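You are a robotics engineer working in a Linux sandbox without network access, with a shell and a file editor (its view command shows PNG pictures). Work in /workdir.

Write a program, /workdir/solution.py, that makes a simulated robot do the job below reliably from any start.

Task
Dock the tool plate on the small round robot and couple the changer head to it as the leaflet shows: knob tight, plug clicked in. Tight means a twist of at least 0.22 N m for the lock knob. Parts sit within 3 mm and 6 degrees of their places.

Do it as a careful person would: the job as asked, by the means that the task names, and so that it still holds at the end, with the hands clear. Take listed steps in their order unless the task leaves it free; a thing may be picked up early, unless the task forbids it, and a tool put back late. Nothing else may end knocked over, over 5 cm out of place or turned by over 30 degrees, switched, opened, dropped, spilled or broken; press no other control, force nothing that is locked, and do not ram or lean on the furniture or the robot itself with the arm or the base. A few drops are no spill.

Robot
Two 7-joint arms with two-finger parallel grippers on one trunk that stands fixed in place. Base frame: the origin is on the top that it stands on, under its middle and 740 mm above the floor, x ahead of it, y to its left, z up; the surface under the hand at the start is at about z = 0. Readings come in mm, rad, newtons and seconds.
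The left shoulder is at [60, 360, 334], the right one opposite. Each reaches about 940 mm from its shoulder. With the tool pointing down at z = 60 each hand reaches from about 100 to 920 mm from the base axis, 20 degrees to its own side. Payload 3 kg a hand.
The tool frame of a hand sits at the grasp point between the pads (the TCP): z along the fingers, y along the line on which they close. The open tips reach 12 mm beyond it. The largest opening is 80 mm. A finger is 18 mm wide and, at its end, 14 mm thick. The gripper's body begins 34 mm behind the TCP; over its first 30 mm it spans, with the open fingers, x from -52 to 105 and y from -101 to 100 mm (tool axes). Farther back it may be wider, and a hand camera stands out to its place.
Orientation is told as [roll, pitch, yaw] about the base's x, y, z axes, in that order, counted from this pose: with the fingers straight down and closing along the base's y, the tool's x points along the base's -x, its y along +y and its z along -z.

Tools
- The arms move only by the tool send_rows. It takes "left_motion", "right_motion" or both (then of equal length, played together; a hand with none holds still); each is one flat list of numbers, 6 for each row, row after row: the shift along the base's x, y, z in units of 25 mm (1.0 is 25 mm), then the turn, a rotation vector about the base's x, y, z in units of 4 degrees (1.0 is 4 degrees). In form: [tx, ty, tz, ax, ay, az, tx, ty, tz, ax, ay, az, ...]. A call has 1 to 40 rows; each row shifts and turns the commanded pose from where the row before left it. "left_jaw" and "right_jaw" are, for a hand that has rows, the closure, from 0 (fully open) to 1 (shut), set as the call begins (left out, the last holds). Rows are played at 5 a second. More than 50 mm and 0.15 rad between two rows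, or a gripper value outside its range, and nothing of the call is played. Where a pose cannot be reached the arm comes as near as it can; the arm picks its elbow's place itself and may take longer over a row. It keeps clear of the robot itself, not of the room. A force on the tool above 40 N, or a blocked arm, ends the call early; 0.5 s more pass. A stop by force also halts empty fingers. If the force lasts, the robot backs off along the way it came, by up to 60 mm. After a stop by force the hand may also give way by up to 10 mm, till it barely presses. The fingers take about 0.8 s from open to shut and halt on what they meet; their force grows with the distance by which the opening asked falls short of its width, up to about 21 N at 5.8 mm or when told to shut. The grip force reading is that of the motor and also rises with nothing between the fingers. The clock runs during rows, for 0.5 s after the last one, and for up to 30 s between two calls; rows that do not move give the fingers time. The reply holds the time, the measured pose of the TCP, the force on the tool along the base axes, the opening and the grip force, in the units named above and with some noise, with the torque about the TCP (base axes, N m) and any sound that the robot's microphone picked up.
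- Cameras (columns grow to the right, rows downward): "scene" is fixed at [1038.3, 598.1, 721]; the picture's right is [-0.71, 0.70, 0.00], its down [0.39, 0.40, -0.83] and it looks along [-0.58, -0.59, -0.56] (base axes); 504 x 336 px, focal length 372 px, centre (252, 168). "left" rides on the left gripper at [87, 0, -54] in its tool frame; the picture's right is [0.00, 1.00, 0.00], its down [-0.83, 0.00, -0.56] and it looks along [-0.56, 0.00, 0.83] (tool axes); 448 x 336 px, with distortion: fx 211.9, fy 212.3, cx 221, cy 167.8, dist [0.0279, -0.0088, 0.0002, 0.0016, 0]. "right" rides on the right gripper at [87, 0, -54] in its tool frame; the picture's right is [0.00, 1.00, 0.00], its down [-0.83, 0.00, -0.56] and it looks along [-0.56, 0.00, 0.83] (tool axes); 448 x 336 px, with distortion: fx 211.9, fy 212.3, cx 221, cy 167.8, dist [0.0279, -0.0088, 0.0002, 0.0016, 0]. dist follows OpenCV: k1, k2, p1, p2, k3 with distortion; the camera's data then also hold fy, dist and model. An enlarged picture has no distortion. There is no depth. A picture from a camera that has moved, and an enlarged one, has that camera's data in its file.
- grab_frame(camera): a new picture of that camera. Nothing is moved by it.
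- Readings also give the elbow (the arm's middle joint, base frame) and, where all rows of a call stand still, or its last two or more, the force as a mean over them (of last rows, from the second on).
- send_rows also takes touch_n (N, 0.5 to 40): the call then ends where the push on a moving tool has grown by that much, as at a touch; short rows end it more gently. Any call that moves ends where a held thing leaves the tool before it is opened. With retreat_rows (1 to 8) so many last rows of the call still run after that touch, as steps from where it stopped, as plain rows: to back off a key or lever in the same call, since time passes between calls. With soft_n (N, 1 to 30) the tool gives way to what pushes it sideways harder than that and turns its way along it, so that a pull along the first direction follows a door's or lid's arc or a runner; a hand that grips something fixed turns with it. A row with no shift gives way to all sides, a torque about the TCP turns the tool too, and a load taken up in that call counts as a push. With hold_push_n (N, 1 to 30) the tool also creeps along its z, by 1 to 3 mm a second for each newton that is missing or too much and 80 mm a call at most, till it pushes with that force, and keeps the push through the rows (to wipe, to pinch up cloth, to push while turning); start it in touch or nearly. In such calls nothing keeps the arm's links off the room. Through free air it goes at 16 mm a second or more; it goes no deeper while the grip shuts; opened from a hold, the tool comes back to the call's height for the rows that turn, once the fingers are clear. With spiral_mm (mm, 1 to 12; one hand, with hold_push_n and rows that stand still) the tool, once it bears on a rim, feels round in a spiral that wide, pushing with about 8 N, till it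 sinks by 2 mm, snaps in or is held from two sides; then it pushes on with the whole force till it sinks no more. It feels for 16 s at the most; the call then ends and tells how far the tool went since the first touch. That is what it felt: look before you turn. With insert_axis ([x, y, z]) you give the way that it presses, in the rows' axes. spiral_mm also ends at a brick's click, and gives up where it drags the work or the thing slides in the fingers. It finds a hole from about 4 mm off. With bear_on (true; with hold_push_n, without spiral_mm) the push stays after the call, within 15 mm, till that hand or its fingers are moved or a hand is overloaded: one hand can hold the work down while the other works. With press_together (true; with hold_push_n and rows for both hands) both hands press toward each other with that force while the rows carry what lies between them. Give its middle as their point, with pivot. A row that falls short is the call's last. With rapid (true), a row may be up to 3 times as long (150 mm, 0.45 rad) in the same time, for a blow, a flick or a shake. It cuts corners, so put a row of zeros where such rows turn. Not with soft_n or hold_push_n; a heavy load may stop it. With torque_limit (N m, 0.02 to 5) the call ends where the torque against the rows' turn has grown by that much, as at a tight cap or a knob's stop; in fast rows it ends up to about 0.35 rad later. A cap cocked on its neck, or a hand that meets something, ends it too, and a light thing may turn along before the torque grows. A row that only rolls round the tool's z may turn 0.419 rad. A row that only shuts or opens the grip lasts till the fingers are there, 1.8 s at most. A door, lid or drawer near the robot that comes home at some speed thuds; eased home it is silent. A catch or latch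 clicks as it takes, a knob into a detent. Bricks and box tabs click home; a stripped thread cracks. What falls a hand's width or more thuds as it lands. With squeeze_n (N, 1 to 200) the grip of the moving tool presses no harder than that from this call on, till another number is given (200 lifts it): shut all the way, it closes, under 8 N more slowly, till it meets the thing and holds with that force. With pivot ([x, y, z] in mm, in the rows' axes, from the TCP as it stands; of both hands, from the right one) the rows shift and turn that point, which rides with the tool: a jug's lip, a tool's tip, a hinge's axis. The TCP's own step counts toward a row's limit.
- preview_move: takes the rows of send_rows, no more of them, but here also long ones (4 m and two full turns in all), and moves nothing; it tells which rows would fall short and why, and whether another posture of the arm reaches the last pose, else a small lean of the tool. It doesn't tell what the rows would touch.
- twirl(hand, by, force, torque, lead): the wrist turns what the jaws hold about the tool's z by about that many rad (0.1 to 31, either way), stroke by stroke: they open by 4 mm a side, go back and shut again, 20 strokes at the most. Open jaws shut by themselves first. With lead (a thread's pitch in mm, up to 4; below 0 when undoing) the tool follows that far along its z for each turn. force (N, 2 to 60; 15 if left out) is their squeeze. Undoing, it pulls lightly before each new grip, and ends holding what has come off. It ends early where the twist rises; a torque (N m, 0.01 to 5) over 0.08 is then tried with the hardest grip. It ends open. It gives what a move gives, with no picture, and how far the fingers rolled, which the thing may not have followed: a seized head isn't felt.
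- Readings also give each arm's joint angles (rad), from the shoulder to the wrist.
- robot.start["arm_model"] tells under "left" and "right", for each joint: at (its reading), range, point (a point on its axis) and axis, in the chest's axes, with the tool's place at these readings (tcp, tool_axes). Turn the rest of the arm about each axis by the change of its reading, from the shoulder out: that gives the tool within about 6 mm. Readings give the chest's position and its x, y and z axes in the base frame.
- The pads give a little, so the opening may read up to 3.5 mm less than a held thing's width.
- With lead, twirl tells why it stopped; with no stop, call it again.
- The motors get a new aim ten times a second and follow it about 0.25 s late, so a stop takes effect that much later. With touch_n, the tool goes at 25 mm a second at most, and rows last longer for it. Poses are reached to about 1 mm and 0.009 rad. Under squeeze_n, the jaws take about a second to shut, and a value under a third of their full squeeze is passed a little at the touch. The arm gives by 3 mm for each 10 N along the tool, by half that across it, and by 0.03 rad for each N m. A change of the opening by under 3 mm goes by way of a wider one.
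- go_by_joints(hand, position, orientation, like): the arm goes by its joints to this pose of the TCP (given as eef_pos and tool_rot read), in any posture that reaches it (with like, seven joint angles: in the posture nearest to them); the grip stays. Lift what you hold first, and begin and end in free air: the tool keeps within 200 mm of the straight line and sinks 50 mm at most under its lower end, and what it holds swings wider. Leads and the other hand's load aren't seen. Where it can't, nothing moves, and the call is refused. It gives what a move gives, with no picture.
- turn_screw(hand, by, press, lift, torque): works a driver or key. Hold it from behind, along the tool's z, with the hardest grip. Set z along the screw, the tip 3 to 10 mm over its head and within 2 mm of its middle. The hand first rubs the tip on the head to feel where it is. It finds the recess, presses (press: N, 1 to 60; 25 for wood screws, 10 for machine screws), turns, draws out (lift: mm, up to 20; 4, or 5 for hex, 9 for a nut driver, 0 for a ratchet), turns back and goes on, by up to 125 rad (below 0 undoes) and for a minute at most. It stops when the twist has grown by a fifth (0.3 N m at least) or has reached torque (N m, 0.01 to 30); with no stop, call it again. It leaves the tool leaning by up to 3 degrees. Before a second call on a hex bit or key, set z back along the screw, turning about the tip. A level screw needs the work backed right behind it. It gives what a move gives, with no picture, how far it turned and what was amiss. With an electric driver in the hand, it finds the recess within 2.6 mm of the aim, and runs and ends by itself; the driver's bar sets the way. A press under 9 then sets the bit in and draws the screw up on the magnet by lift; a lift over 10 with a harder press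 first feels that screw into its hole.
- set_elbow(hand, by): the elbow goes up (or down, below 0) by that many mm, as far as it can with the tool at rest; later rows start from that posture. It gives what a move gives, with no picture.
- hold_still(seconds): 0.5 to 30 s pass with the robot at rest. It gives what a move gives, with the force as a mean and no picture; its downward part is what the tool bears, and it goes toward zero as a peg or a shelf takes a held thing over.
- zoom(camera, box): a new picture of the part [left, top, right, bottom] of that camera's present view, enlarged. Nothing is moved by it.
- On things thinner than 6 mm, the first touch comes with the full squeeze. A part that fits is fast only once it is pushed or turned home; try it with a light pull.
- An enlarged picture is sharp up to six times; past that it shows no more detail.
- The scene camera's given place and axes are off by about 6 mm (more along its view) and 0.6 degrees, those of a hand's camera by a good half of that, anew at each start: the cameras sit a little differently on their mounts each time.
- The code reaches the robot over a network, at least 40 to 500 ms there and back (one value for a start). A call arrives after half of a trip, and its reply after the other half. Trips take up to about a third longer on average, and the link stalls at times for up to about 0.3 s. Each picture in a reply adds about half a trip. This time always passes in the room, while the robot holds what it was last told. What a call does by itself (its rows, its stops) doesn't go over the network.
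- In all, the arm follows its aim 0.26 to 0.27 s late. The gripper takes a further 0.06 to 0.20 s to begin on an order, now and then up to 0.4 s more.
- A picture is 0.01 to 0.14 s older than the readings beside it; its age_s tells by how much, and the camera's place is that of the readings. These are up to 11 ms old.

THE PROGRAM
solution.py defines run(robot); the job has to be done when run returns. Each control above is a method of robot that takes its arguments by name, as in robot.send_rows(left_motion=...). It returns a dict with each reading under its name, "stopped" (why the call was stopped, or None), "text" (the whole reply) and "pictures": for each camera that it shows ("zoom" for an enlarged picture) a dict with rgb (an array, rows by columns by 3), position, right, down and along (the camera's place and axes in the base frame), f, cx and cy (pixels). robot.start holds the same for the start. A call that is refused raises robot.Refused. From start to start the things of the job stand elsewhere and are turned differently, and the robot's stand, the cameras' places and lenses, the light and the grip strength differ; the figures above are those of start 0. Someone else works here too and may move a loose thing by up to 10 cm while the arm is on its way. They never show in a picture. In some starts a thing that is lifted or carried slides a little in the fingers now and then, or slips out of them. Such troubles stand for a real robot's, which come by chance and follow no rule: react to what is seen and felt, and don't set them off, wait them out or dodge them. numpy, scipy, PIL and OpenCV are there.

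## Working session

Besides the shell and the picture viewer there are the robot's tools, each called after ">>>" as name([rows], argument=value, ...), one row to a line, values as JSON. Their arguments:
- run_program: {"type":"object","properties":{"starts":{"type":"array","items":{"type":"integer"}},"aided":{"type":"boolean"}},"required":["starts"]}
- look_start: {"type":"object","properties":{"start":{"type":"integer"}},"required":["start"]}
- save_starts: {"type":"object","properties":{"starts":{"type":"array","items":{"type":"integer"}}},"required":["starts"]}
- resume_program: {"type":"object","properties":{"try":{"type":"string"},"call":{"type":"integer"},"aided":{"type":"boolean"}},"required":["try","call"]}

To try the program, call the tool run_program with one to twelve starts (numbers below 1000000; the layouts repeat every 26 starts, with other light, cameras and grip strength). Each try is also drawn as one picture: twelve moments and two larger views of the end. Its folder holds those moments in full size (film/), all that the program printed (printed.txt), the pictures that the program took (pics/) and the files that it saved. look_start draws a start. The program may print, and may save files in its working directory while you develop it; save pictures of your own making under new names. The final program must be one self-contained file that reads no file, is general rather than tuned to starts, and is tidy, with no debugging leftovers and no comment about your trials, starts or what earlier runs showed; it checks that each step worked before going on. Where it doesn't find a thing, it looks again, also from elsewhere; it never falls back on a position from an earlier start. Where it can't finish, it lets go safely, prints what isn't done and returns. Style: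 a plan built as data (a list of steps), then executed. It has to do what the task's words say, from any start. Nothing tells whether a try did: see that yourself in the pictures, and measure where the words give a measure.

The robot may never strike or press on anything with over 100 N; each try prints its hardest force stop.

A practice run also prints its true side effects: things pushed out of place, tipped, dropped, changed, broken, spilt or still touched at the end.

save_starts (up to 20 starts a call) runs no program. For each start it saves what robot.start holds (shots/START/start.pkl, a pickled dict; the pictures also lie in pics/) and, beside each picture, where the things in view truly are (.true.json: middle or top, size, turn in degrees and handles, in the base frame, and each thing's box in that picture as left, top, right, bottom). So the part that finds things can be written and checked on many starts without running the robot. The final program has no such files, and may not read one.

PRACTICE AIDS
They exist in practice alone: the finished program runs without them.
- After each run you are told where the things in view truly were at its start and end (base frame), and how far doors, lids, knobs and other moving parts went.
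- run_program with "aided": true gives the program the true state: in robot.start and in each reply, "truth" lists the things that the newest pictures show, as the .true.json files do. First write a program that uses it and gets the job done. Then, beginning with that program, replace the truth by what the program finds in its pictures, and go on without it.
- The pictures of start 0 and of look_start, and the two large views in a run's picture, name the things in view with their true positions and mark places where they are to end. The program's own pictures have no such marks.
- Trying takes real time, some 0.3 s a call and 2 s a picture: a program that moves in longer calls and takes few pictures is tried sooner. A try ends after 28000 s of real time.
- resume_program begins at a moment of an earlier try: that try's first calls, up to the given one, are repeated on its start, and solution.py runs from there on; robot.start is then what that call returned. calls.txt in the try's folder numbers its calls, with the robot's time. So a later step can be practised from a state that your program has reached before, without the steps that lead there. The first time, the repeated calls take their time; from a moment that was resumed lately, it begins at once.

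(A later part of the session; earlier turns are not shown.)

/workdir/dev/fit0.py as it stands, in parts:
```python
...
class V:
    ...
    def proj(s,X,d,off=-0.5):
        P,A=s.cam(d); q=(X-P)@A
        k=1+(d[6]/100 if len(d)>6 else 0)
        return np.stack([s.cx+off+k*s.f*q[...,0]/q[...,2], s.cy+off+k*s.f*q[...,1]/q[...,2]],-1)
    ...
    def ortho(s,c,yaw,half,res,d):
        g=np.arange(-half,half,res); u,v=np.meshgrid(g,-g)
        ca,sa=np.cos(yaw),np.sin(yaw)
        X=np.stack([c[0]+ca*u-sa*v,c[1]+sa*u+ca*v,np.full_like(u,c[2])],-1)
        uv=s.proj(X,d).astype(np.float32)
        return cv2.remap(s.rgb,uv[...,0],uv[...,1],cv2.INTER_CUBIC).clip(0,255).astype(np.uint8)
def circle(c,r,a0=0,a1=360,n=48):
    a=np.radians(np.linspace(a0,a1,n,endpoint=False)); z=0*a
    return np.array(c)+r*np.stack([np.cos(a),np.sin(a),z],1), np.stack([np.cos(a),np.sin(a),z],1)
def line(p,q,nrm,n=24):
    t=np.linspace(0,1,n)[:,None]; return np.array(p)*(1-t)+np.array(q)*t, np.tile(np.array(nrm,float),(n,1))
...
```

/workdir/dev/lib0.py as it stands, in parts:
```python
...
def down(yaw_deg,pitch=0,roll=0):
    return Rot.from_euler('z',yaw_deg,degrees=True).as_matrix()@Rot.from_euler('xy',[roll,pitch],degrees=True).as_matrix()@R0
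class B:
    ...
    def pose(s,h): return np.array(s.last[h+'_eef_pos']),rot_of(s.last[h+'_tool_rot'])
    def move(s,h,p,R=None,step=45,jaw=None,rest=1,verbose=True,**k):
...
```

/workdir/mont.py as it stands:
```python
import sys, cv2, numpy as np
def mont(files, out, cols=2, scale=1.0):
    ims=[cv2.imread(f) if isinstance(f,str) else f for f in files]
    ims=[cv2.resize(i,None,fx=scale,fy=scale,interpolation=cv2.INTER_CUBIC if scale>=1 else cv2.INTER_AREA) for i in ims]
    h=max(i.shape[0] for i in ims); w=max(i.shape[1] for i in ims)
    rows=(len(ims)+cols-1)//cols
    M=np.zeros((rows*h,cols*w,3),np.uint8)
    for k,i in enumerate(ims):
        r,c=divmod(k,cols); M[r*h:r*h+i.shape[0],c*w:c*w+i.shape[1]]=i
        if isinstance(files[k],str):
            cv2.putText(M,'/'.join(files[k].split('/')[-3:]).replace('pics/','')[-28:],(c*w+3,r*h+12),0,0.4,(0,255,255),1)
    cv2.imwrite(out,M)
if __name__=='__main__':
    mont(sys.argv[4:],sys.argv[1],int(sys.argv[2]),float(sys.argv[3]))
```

View /workdir/v/a.png

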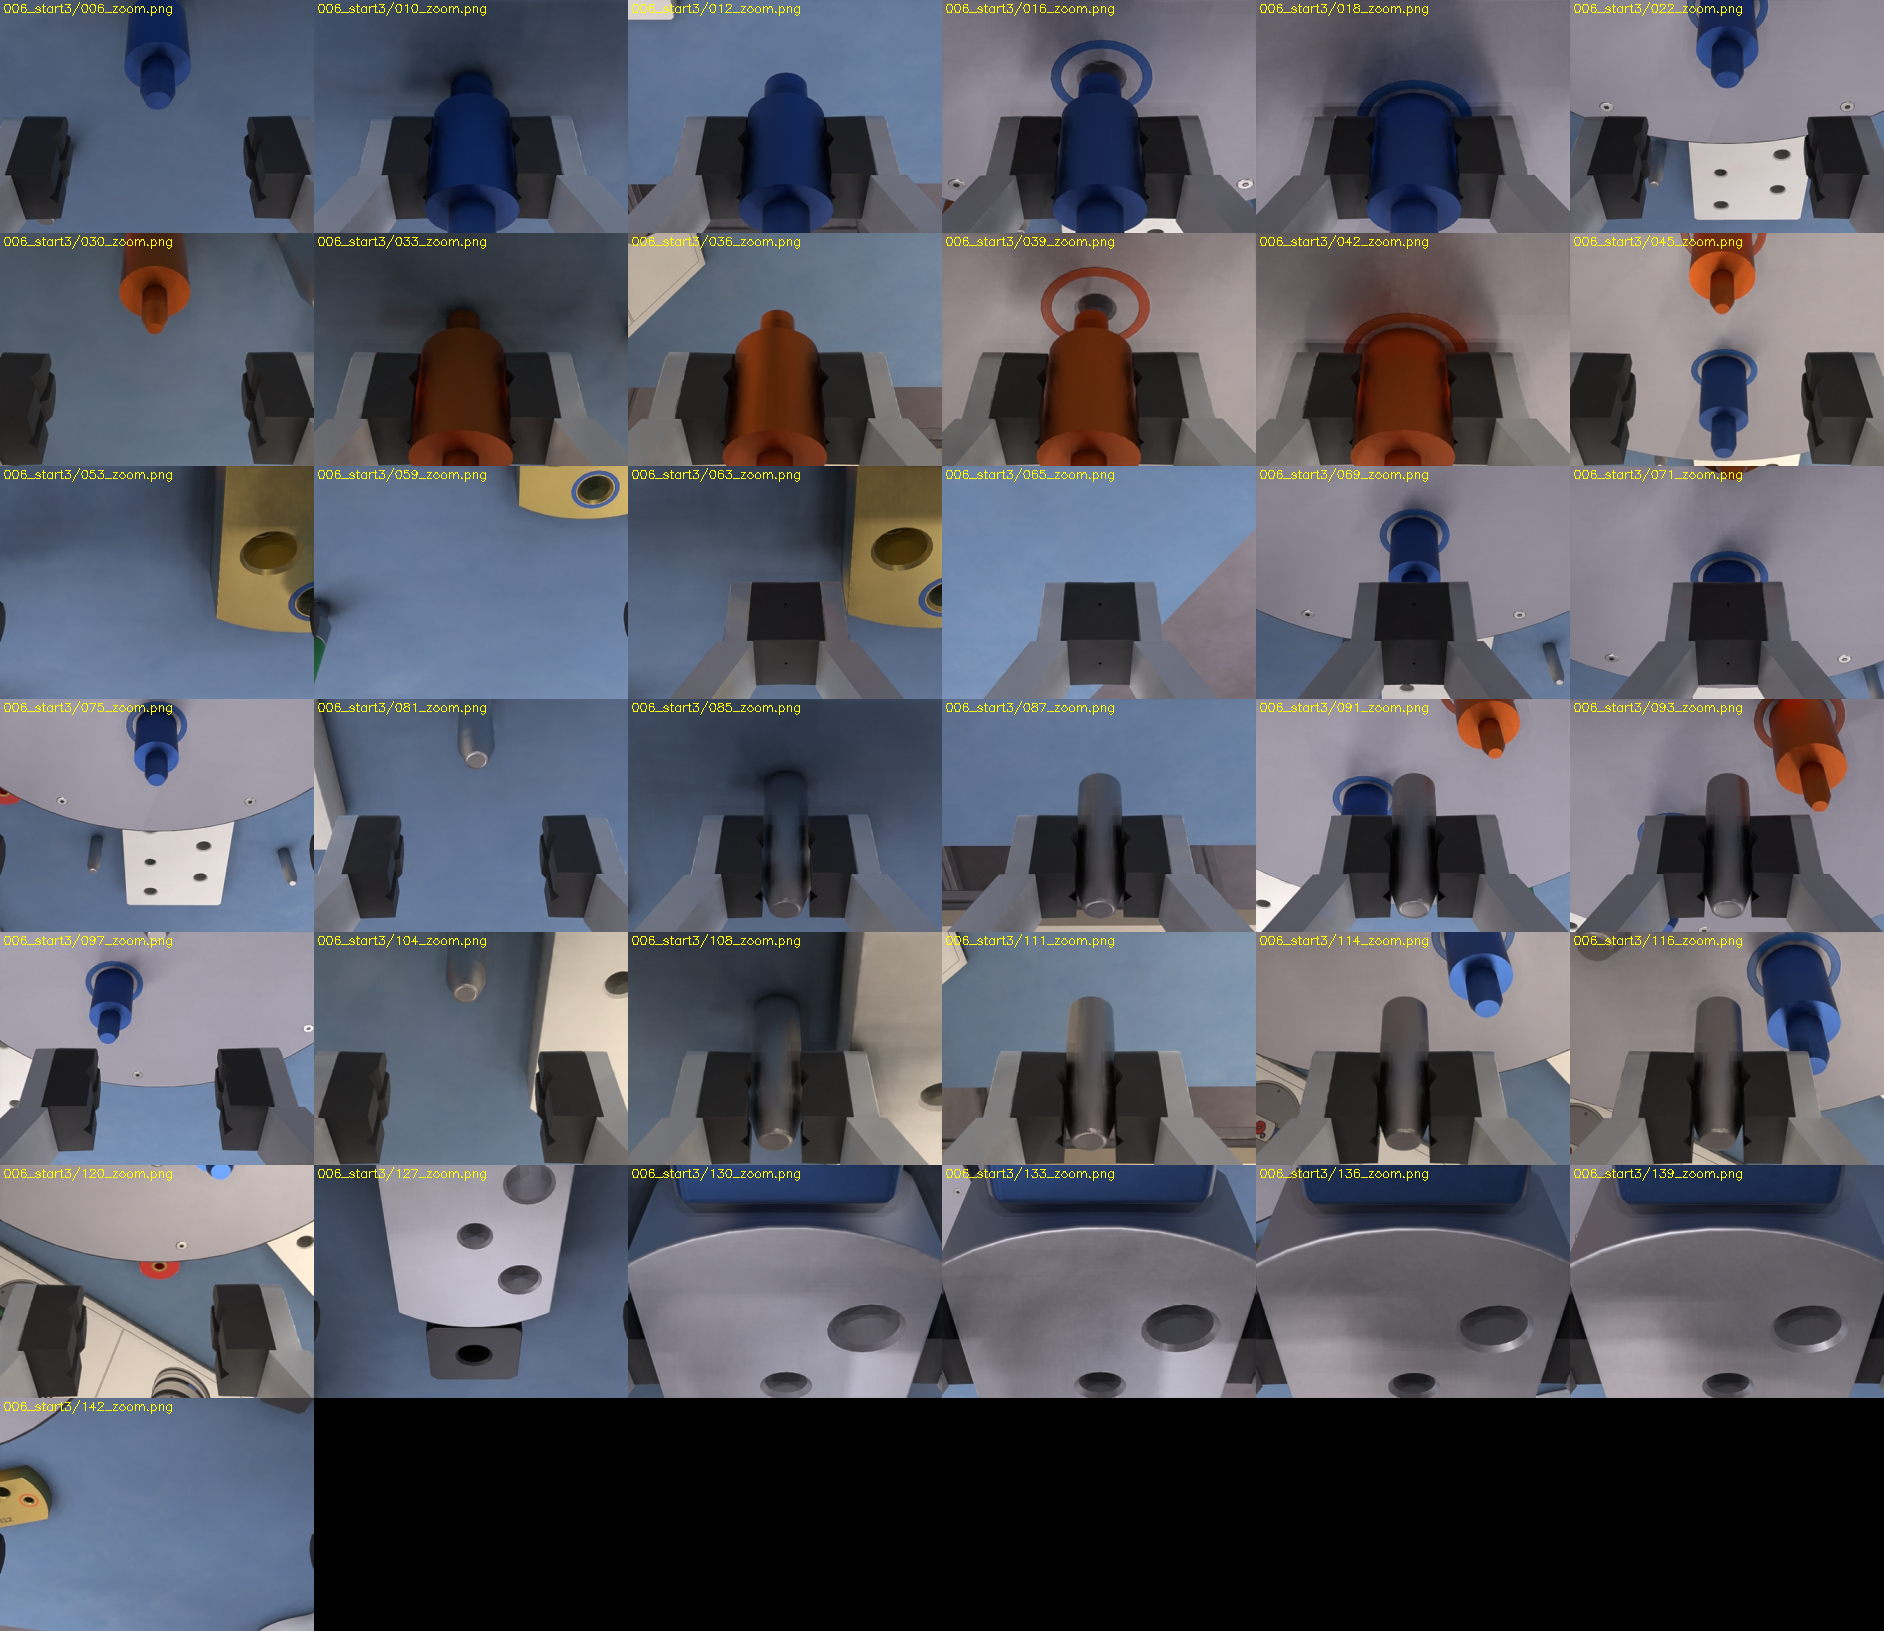

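```bash
cd /workdir; cat > dev/m4.py <<'EOF'
import sys,json; sys.path[:0]=['dev','.']
from fit0 import *
from mont import mont
L5=pickle.load(open('runs/005_start3/log.pkl','rb'))
d=np.array([1.8,1.75,5.1,-.1,.3,.04,0])
def boxe(lo,hi):
    c=[np.array([[lo,hi][i][0],[lo,hi][j][1],[lo,hi][k][2]],float) for i in (0,1) for j in (0,1) for k in (0,1)]
    return [(c[a],c[b]) for a in range(8) for b in range(a) if bin(a^b).count('1')==1]
def draw(v,edges,d,sc=2):
    im=cv2.resize(v.rgb[...,::-1].astype(np.uint8),None,fx=sc,fy=sc,interpolation=cv2.INTER_CUBIC)
    for a,b in edges:
        u=(v.proj(np.array([a,b]),d)+.5)*sc-.5
        if np.abs(u).max()<1e4: cv2.line(im,tuple(int(x*16) for x in u[0]),tuple(int(x*16) for x in u[1]),(0,255,0),1,cv2.LINE_AA,4)
    return im
if __name__=='__main__':
  ims=[]
  for l in [l for l in L5 if l['tag']=='hand' and l['box']][:8]:
    p,R=l['other']
    E=boxe([-19,-101,-40],[19,100,-34])+boxe([-32,-101,-110],[32,100,-80])+boxe([-52,-16,-78],[-20,16,-42])+boxe([76,-13,-80],[112,13,-46])
    w=40 if len(ims) not in (4,5) else 10
    for s in (-1,1): E+=boxe([-9,s*w,-6],[9,s*(w+14),12])+boxe([-10.5,s*(w+13),-34],[10.5,s*(w+27),-25])
    ims.append(draw(V(l['pic']),[(p+R@a,p+R@b) for a,b in E],d))
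  mont([ims[i] for i in (0,1,2,3,4,6)],'v/a.png',3,.72)
  ims=[]
  for s,box in [(7,(130,150,340,336)),(5,(200,0,330,110)),(9,(220,200,400,336)),(10,(150,0,420,170)),(18,(220,200,420,336)),(4,(360,190,504,336))]:
    st=pickle.load(open(f'shots/{s}/start.pkl','rb')); v=V(st['pictures']['scene']); E=[]
    for r,z,c in [(45,0,(0,0)),(45,40,(0,0)),(20,150,(0,0)),(20,300,(0,0)),(20,500,(0,0)),(80,0,(60,360)),(80,0,(60,-360)),(60,140,(60,360)),(60,140,(60,-360))]:
        X=circle([*c,z],r,n=24)[0]; E+=list(zip(X,np.roll(X,1,0)))
    E+=[(np.zeros(3),np.array([100.,0,0])),(np.zeros(3),np.array([0,50.,0]))]
    im=draw(v,E,np.zeros(7),4); im=im[box[1]*4:box[3]*4,box[0]*4:box[2]*4]; k=600/max(im.shape[:2]); ims.append(cv2.resize(im,None,fx=k,fy=k,interpolation=cv2.INTER_AREA))
  mont(ims,'v/b.png',3,1)
EOF
python3 dev/m4.py
```

```text
(no output)
```

View /workdir/v/a.png

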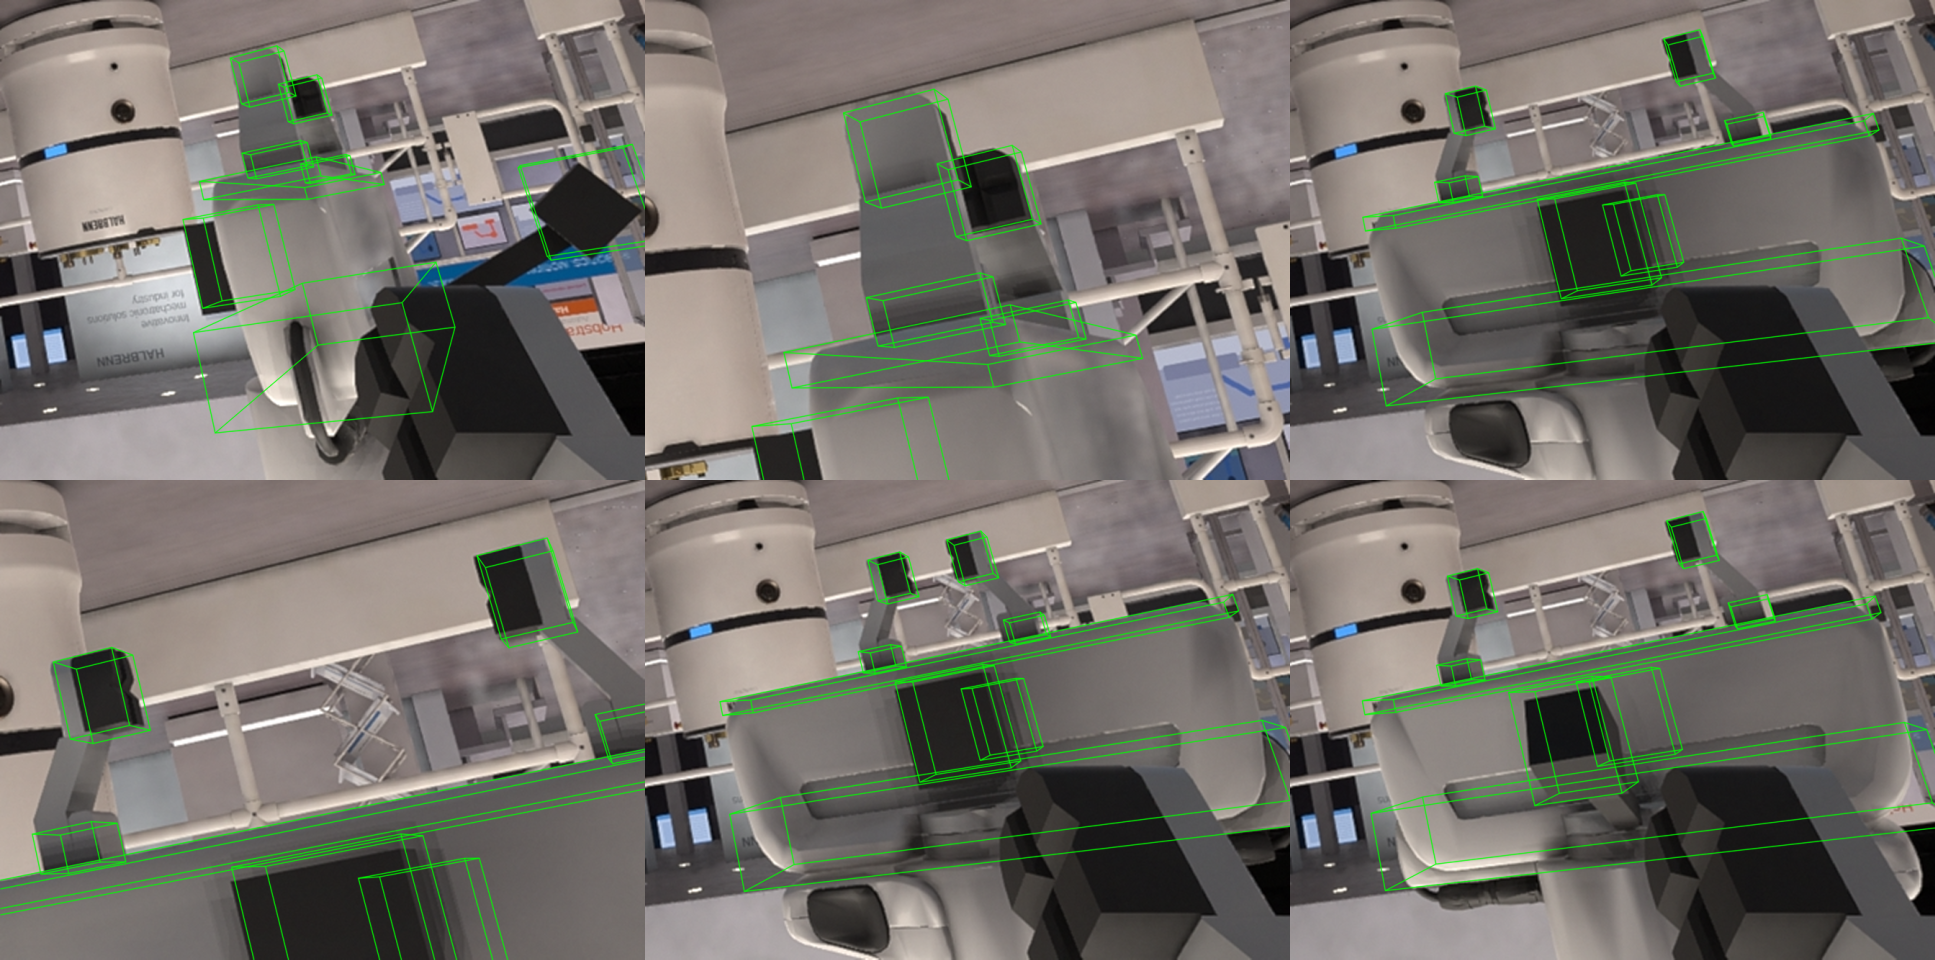

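View /workdir/v/b.png

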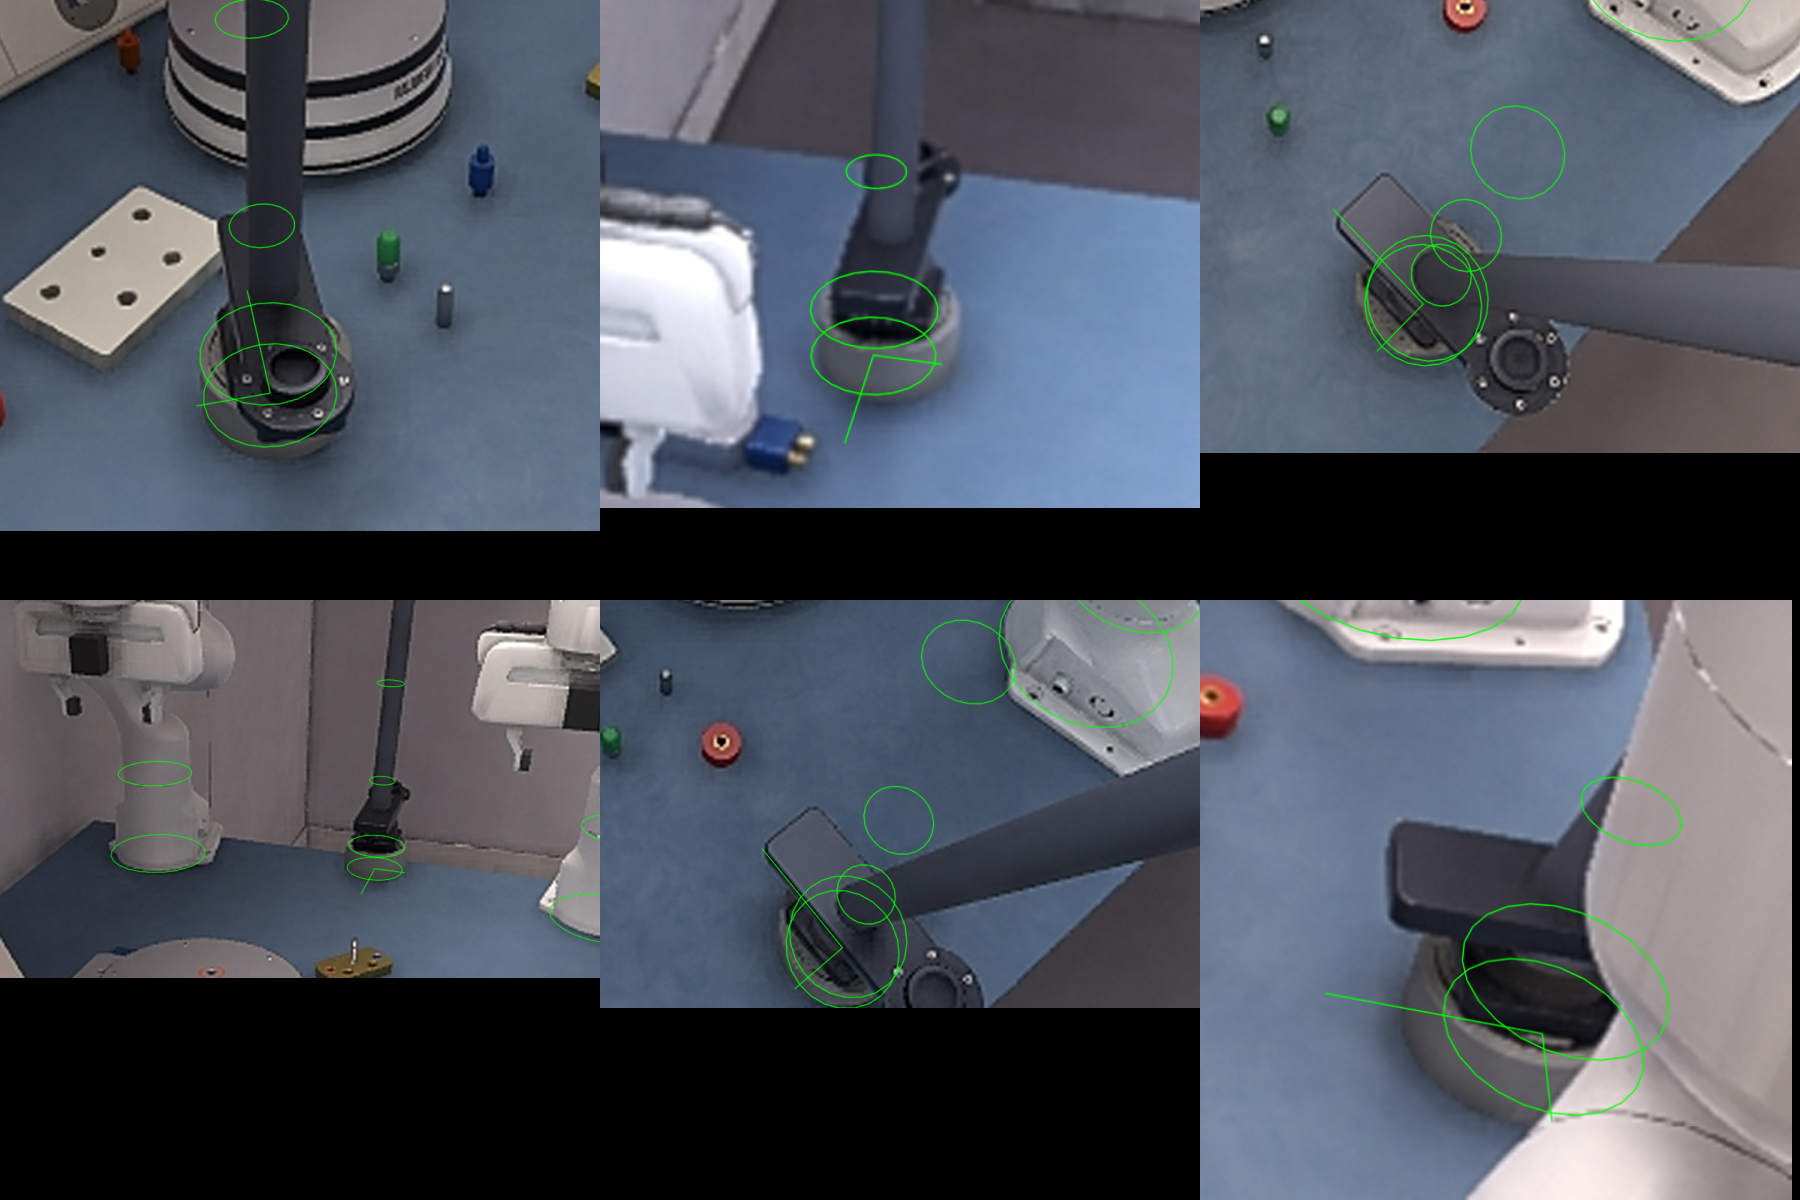

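```bash
cd /workdir; cat > dev/e5.py <<'EOF'
def run(robot):
    b=B(robot)
    def rows(p0,R0_,way):
        out=[]
        for p,R in way:
            p=np.array(p,float); w=Rot.from_matrix(R@R0_.T).as_rotvec()
            out+=list((p-p0)/25)+list(np.degrees(w)/4); p0,R0_=p,R
        return [float(x) for x in out]
    def prev(h,way,tag):
        t=time.time()
        try:
            r=robot.preview_move(**{h+'_motion':rows(*b.pose(h),way)})
            print(tag,round(time.time()-t,1),{k:v for k,v in r.items() if k not in('truth','pictures')})
        except robot.Refused as e: print(tag,'REF',e)
    b.move('right',[350,-480,420]); b.move('left',[400,200,350])
    prev('left',[([339,-85,300],down(0)),([339,-85,130],down(0))],'easy')
    prev('left',[([339,-85,300],down(150)),([339,-85,130],down(150))],'yaw150')
    prev('left',[([177,-196,300],down(-90)),([177,-196,27],down(-90))],'blue L')
    prev('left',[([177,-196,300],down(-125)),([177,-196,27],down(-125))],'blue L')
    for yaw in (-90,-180,0):
      for pit in (0,25,-25):
        prev('left',[([200,100,250],down(yaw/2)),([23,150,250],down(yaw,pit)),([23,197,15],down(yaw,pit))],f'knob L {yaw} {pit}')
    for yaw,pit in [(-84,0),(-84,20),(-84,35)]:
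        prev('left',[([76,150,250],down(yaw,pit)),([76,211,28],down(yaw,pit))],f'pin L {yaw} {pit}')
    b.move('left',[400,450,420]); b.move('right',[400,-200,350])
    for yaw,pit in [(90,0),(90,-20),(110,-20)]:
        prev('right',[([200,100,250],down(yaw,pit)),([76,180,250],down(yaw,pit)),([76,211,28],down(yaw,pit))],f'pin R {yaw} {pit}')
        prev('right',[([200,100,250],down(yaw,pit)),([23,170,250],down(yaw,pit)),([23,197,15],down(yaw,pit))],f'knob R {yaw} {pit}')
    for yaw,pit in [(54,0),(54,15),(54,30),(0,0),(180,0)]:
        prev('right',[([200,-150,250],down(yaw/2,pit)),([177,-196,250],down(yaw,pit)),([177,-196,27],down(yaw,pit))],f'blue R {yaw} {pit}')
        prev('right',[([200,-150,250],down(yaw/2,pit)),([45,-129,250],down(yaw+36,pit)),([45,-129,28],down(yaw+36,pit))],f'pin2 R {yaw+36} {pit}')
EOF
cat dev/lib0.py dev/e5.py > solution.py
```

```text
(no output)
```

>>> run_program(starts=[7], aided=true)

```text
start 7: the program ran to its end; ended at 15 s after 36 calls; force stops 1, the hardest at 40 N; side effects: none; picture: runs/007_start7/film.png
truly, at the start (base frame, mm): blue rest post middle [177.0, -196.0, 25.0], turned -54.0 degrees; orange rest post middle [406.0, 68.0, 25.0], turned 109.0 degrees; oval tool plate middle [269.0, -376.0, 27.0], turned 34.0 degrees; guide pin middle [45.0, -129.0, 18.0], turned 151.0 degrees; guide pin middle [76.0, 211.0, 18.0], turned -97.0 degrees; changer head middle [571.0, -189.0, 13.0], turned -152.0 degrees; lock knob middle [23.0, 197.0, 9.0], turned -23.0 degrees; code plug middle [99.0, -100.0, 22.0], turned 56.0 degrees; leaflet middle [476.0, 225.0, 133.0], turned -52.0 degrees; small round robot middle [339.0, -85.0, 50.0], turned -45.0 degrees
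truly, at the end (base frame, mm): blue rest post middle [177.0, -196.0, 25.0], turned -54.0 degrees; orange rest post middle [406.0, 68.0, 25.0], turned 109.0 degrees; oval tool plate middle [269.0, -376.0, 27.0], turned 34.0 degrees; guide pin middle [45.0, -129.0, 18.0], turned 151.0 degrees; guide pin middle [76.0, 211.0, 18.0], turned -97.0 degrees; changer head middle [571.0, -189.0, 13.0], turned -152.0 degrees; lock knob middle [23.0, 197.0, 9.0], turned -23.0 degrees; code plug middle [99.0, -100.0, 22.0], turned 56.0 degrees; small round robot middle [339.0, -85.0, 50.0], turned -45.0 degrees; leaflet middle [476.0, 225.0, 133.0], turned -52.0 degrees
R 90 0 0.8 {'stopped': None, 'text': 'right hand would fall short: row 3 (row 3: joint 2, 4 at its end (1 is at the shoulder); short by 189.0 mm and 0.0 rad; another posture of the arm reaches the last pose)', 'right hand would fall short': 'row 3 (row 3: joint 2, 4 at its end (1 is at the shoulder); short by 189.0 mm and 0.0 rad; another posture of the arm reaches the last pose)'}
blue R 54 15 0.4 {'stopped': None, 'text': 'every row is in reach', 'every row is in reach': ''}
pin2 R 90 15 0.4 {'stopped': None, 'text': 'every row is in reach', 'every row is in reach': ''}
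blue R 54 30 0.4 {'stopped': None, 'text': 'every row is in reach', 'every row is in reach': ''}
pin2 R 90 30 0.4 {'stopped': None, 'text': 'every row is in reach', 'every row is in reach': ''}
blue R 0 0 0.6 {'stopped': None, 'text': 'right hand would fall short: row 2, 3 (row 2: joint 2, 4 at its end (1 is at the shoulder); short by 16.0 mm and 0.0 rad; another posture of the arm reaches the last pose)', 'right hand would fall short': 'row 2, 3 (row 2: joint 2, 4 at its end (1 is at the shoulder); short by 16.0 mm and 0.0 rad; another posture of the arm reaches the last pose)'}
pin2 R 36 0 0.7 {'stopped': None, 'text': 'right hand would fall short: row 3 (row 3: joint 2, 4 at its end (1 is at the shoulder); short by 195.0 mm and 0.0 rad; another posture of the arm reaches the last pose)', 'right hand would fall short': 'row 3 (row 3: joint 2, 4 at its end (1 is at the shoulder); short by 195.0 mm and 0.0 rad; another posture of the arm reaches the last pose)'}
blue R 180 0 0.9 {'stopped': None, 'text': 'right hand would fall short: row 2, 3 (row 2: joint 2, 4 at its end (1 is at the shoulder); short by 14.0 mm and 0.367 rad; another posture of the arm reaches the last pose)', 'right hand would fall short': 'row 2, 3 (row 2: joint 2, 4 at its end (1 is at the shoulder); short by 14.0 mm and 0.367 rad; another posture of the arm reaches the last pose)'}
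pin2 R 216 0 0.8 {'stopped': None, 'text': 'right hand would fall short: row 3 (row 3: joint 2, 4 at its end (1 is at the shoulder); short by 190.0 mm and 0.0 rad; no clear posture reaches the last pose from here; it does with the tool turned by [0.209, 0.157, 0.0] rad about the base axes)', 'right hand would fall short': 'row 3 (row 3: joint 2, 4 at its end (1 is at the shoulder); short by 190.0 mm and 0.0 rad; no clear posture reaches the last pose from here; it does with the tool turned by [0.209, 0.157, 0.0] rad about the base axes)'}
```

```bash
cd /workdir; python3 - <<'EOF'
import re
for l in open('runs/007_start7/printed.txt'):
    if l.startswith(('easy','yaw')): print(l[:1200]); continue
    m=re.search(r"'text': (['\"])(.*?)\1,? ?'?",l)
    print(l[:22], l[l.find("'text'"):][:420].split("', '")[0])
EOF
tail -3 runs/007_start7/calls.txt
```

```text
move right [ 350 -480  

move left [400 200 350 

easy 0.3 {'stopped': None, 'text': 'every row is in reach', 'every row is in reach': ''}

yaw150 0.9 {'stopped': None, 'text': "left hand would fall short: row 1, 2 (row 1: the arm would meet the robot's body; short by 79.0 mm and 0.698 rad; another posture of the arm reaches the last pose)", 'left hand would fall short': "row 1, 2 (row 1: the arm would meet the robot's body; short by 79.0 mm and 0.698 rad; another posture of the arm reaches the last pose)"}

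blue L 1.2 {'stopped': 'text': 'left hand would fall short: row 1, 2 (row 1: the arm would meet the other arm; short by 5.0 mm and 0.017 rad; another posture of the arm reaches the last pose)
blue L 0.4 {'stopped': 'text': 'every row is in reach
knob L -90 0 1.0 {'sto 'text': "left hand would fall short: row 2, 3 (row 2: the arm would meet the robot's body; short by 43.0 mm and 0.192 rad; no clear posture reaches the last pose from here; it does with the tool turned by [0.524, 0.0, 0.0] rad about the base axes)", 'left hand would fall short': "row 2, 3 (row 2: the arm would meet the robot's body; short by 43.0 mm and 0.192 rad; no clear posture reaches the last pose from here; it 
knob L -90 25 1.2 {'st 'text': "left hand would fall short: row 3 (row 3: the arm would meet the robot's body; short by 21.0 mm and 0.0 rad; no clear posture reaches the last pose from here; it does with the tool turned by [0.192, 0.175, 0.087] rad about the base axes)", 'left hand would fall short': "row 3 (row 3: the arm would meet the robot's body; short by 21.0 mm and 0.0 rad; no clear posture reaches the last pose from here; it does w
knob L -90 -25 1.6 {'s 'text': 'left hand would fall short: row 2, 3 (row 2: joint 2, 4 at its end (1 is at the shoulder); short by 122.0 mm and 0.593 rad; no clear posture reaches the last pose from here)
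knob L -180 0 1.3 {'st 'text': 'left hand would fall short: row 2, 3 (row 2: joint 2, 4 at its end (1 is at the shoulder); short by 17.0 mm and 0.14 rad; no clear posture reaches the last pose from here)
knob L -180 25 1.3 {'s 'text': 'left hand would fall short: row 3 (row 3: joint 1, 4 at its end (1 is at the shoulder); short by 213.0 mm and 0.0 rad; no clear posture reaches the last pose from here)
knob L -180 -25 1.1 {' 'text': "left hand would fall short: row 2, 3 (row 2: the arm would meet the robot's body; short by 54.0 mm and 0.471 rad; no clear posture reaches the last pose from here)", 'left hand would fall short': "row 2, 3 (row 2: the arm would meet the robot's body; short by 54.0 mm and 0.471 rad; no clear posture reaches the last pose from here)"}

knob L 0 0 0.8 {'stopp 'text': 'left hand would fall short: row 2, 3 (row 2: joint 2, 4 at its end (1 is at the shoulder); short by 24.0 mm and 0.0 rad; no clear posture reaches the last pose from here)
knob L 0 25 0.9 {'stop 'text': "left hand would fall short: row 2, 3 (row 2: the arm would meet the robot's body; short by 22.0 mm and 0.052 rad; no clear posture reaches the last pose from here)", 'left hand would fall short': "row 2, 3 (row 2: the arm would meet the robot's body; short by 22.0 mm and 0.052 rad; no clear posture reaches the last pose from here)"}

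knob L 0 -25 0.9 {'sto 'text': 'left hand would fall short: row 2, 3 (row 2: joint 2, 4 at its end (1 is at the shoulder); short by 58.0 mm and 0.14 rad; no clear posture reaches the last pose from here)
pin L -84 0 0.7 {'stop 'text': "left hand would fall short: row 1, 2 (row 1: the arm would meet the robot's body; short by 53.0 mm and 0.227 rad; no clear posture reaches the last pose from here)", 'left hand would fall short': "row 1, 2 (row 1: the arm would meet the robot's body; short by 53.0 mm and 0.227 rad; no clear posture reaches the last pose from here)"}

pin L -84 20 0.9 {'sto 'text': 'left hand would fall short: row 2 (row 2: joint 2, 4 at its end (1 is at the shoulder); short by 104.0 mm and 0.0 rad; no clear posture reaches the last pose from here; it does with the tool turned by [0.332, 0.384, 0.122] rad about the base axes)
pin L -84 35 1.0 {'sto 'text': "left hand would fall short: row 2 (row 2: the arm would meet the robot's body; short by 15.0 mm and 0.0 rad; no clear posture reaches the last pose from here; it does with the tool turned by [0.175, 0.175, 0.105] rad about the base axes)", 'left hand would fall short': "row 2 (row 2: the arm would meet the robot's body; short by 15.0 mm and 0.0 rad; no clear posture reaches the last pose from here; it does w
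move left [400 450 420 

move right [ 400 -200  

pin R 90 0 1.7 {'stopp 'text': 'right hand would fall short: row 2, 3 (row 2: the arm would meet the other arm; short by 14.0 mm and 0.0 rad; no clear posture reaches the last pose from here; it does with the tool turned by [0.192, 0.192, 0.0] rad about the base axes)
knob R 90 0 1.3 {'stop 'text': 'right hand would fall short: row 2, 3 (row 2: the arm would meet the other arm; short by 31.0 mm and 0.0 rad; another posture of the arm reaches the last pose)
pin R 90 -20 1.2 {'sto 'text': "right hand would fall short: row 2, 3 (row 2: the arm would meet the robot's body; short by 8.0 mm and 0.0 rad; another posture of the arm reaches the last pose)", 'right hand would fall short': "row 2, 3 (row 2: the arm would meet the robot's body; short by 8.0 mm and 0.0 rad; another posture of the arm reaches the last pose)"}

knob R 90 -20 1.1 {'st 'text': "right hand would fall short: row 2, 3 (row 2: the arm would meet the robot's body; short by 23.0 mm and 0.0 rad; another posture of the arm reaches the last pose)", 'right hand would fall short': "row 2, 3 (row 2: the arm would meet the robot's body; short by 23.0 mm and 0.0 rad; another posture of the arm reaches the last pose)"}

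pin R 110 -20 0.4 {'st 'text': 'every row is in reach
knob R 110 -20 1.0 {'s 'text': "right hand would fall short: row 2, 3 (row 2: the arm would meet the robot's body; short by 25.0 mm and 0.0 rad; another posture of the arm reaches the last pose)", 'right hand would fall short': "row 2, 3 (row 2: the arm would meet the robot's body; short by 25.0 mm and 0.0 rad; another posture of the arm reaches the last pose)"}

blue R 54 0 0.7 {'stop 'text': "right hand would fall short: row 2, 3 (row 2: the arm would meet the robot's body; short by 21.0 mm and 0.192 rad; no clear posture reaches the last pose from here; it does with the tool turned by [-0.262, -0.035, 0.0] rad about the base axes)", 'right hand would fall short': "row 2, 3 (row 2: the arm would meet the robot's body; short by 21.0 mm and 0.192 rad; no clear posture reaches the last pose from her
pin2 R 90 0 0.8 {'stop 'text': 'right hand would fall short: row 3 (row 3: joint 2, 4 at its end (1 is at the shoulder); short by 189.0 mm and 0.0 rad; another posture of the arm reaches the last pose)
blue R 54 15 0.4 {'sto 'text': 'every row is in reach
pin2 R 90 15 0.4 {'sto 'text': 'every row is in reach
blue R 54 30 0.4 {'sto 'text': 'every row is in reach
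pin2 R 90 30 0.4 {'sto 'text': 'every row is in reach
blue R 0 0 0.6 {'stopp 'text': 'right hand would fall short: row 2, 3 (row 2: joint 2, 4 at its end (1 is at the shoulder); short by 16.0 mm and 0.0 rad; another posture of the arm reaches the last pose)
pin2 R 36 0 0.7 {'stop 'text': 'right hand would fall short: row 3 (row 3: joint 2, 4 at its end (1 is at the shoulder); short by 195.0 mm and 0.0 rad; another posture of the arm reaches the last pose)
blue R 180 0 0.9 {'sto 'text': 'right hand would fall short: row 2, 3 (row 2: joint 2, 4 at its end (1 is at the shoulder); short by 14.0 mm and 0.367 rad; another posture of the arm reaches the last pose)
pin2 R 216 0 0.8 {'sto 'text': 'right hand would fall short: row 3 (row 3: joint 2, 4 at its end (1 is at the shoulder); short by 190.0 mm and 0.0 rad; no clear posture reaches the last pose from here; it does with the tool turned by [0.209, 0.157, 0.0] rad about the base axes)
34 14.1 s preview_move
35 14.3 s preview_move
36 14.5 s preview_move
```

```bash
cd /workdir; grep '^move' runs/007_start7/printed.txt | cut -c1-330; python3 mont.py v/a.png 3 1.2 runs/007_start7/film/0[0-9]*.png | head; ls runs/007_start7/film
```

```text
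move right [ 350 -480  420] err [-0.5  2.2  1.5] [0. 0. 0.] None F [0.5, -0.5, 0.8] w 80.2 [] 1.7
move left [400 200 350] err [-0.5 -0.3 -0.1] [-0.11 -0.11 -0.  ] None F [0.6, -0.1, 0.1] w 79.9 [] 4.0
move left [400 450 420] err [ -1.4 -19.6  -2.5] [-0.57  0.   -0.17] stopped in row 7 (left hand): the force on the tool passed its limit at 40 N (the readings are from after the stop); the commanded pose is now the measured one F [-0.5, -1.2, -1.0] w 79.9 [] 9.1
move right [ 400 -200  350] err [ 0.9 -2.  -0.6] [-0.11  0.    0.  ] None F [0.0, -0.2, -1.1] w 80.2 [] 11.5
00_0s.png
01_0s.png
02_5s.png
03_5s.png
04_5s.png
05_5s.png
06_12s.png
07_12s.png
08_12s.png
09_12s.png
10_15s.png
11_15s.png
```

View /workdir/runs/007_start7/film.png

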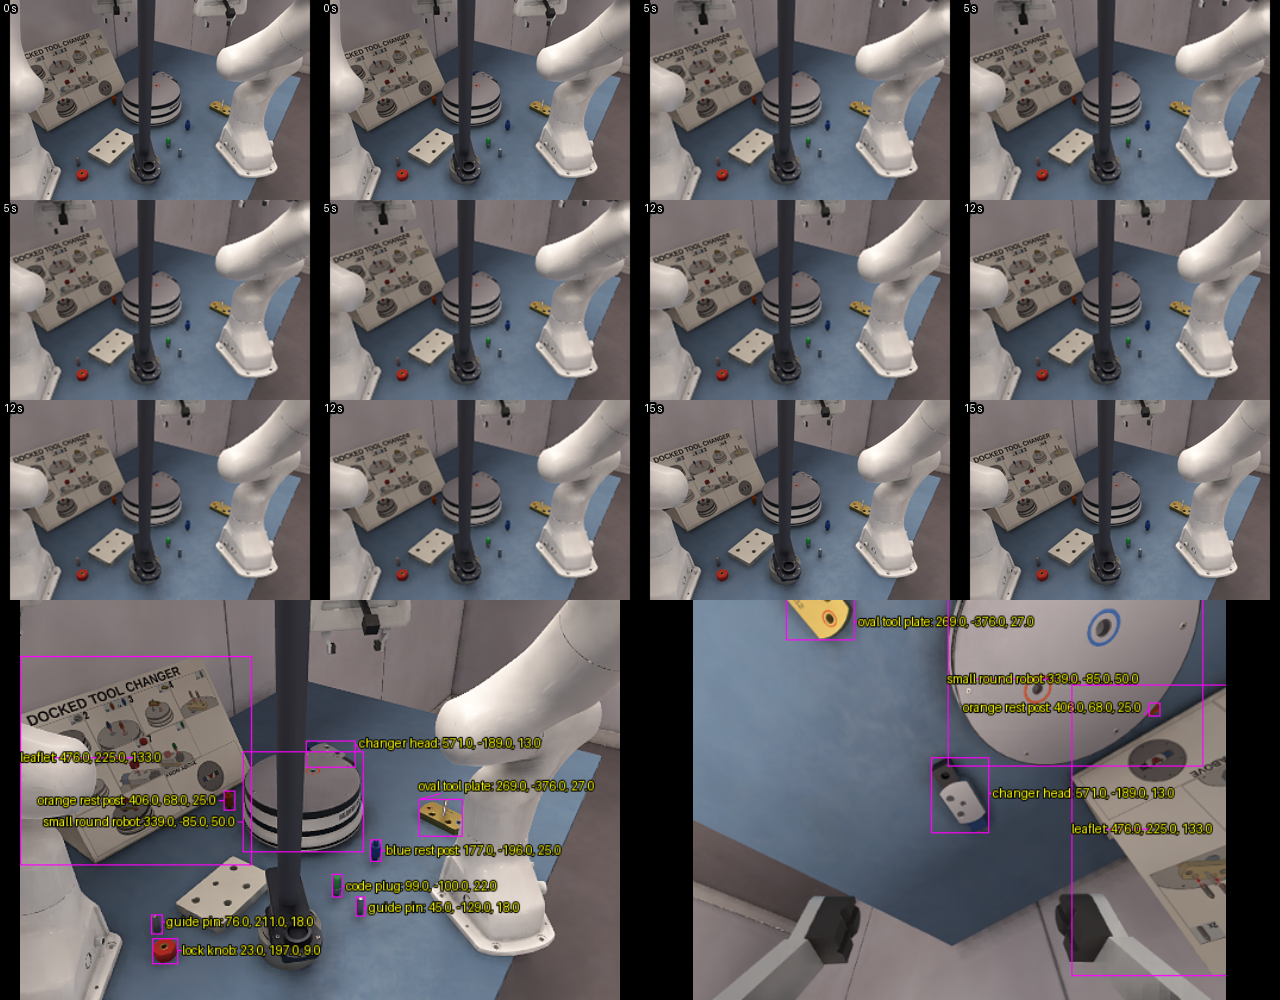

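```bash
cd /workdir; cat > dev/m5.py <<'EOF'
import sys,json; sys.path[:0]=['dev','.']
from fit0 import *
from mont import mont
ims=[]
for s in [0,1,3,10,2,4,9,11,7,18,6,14]:
    st=pickle.load(open(f'shots/{s}/start.pkl','rb')); v=V(st['pictures']['scene'])
    half=1000;res=4.2
    im=v.ortho([400,0,0],0,half,res,np.zeros(7))[...,::-1].copy()
    im=(255*(im/255.)**.7).astype(np.uint8)
    P=lambda x,y:(int((x-400+half)/res),int((half-y)/res))
    for g in range(-600,1401,200): cv2.line(im,P(g,-1000),P(g,1000),(0,160,0) if g else (0,255,255),1)
    for g in range(-1000,1001,200): cv2.line(im,P(-600,g),P(1400,g),(0,160,0) if g else (0,255,255),1)
    for y in(-360,360): cv2.circle(im,P(60,y),int(80/res),(0,0,255),1)
    cv2.putText(im,str(s),(5,25),0,.8,(0,255,255),2); ims.append(im)
mont(ims,'v/a.png',4,1)
EOF
python3 dev/m5.py
```

```text
(no output)
```

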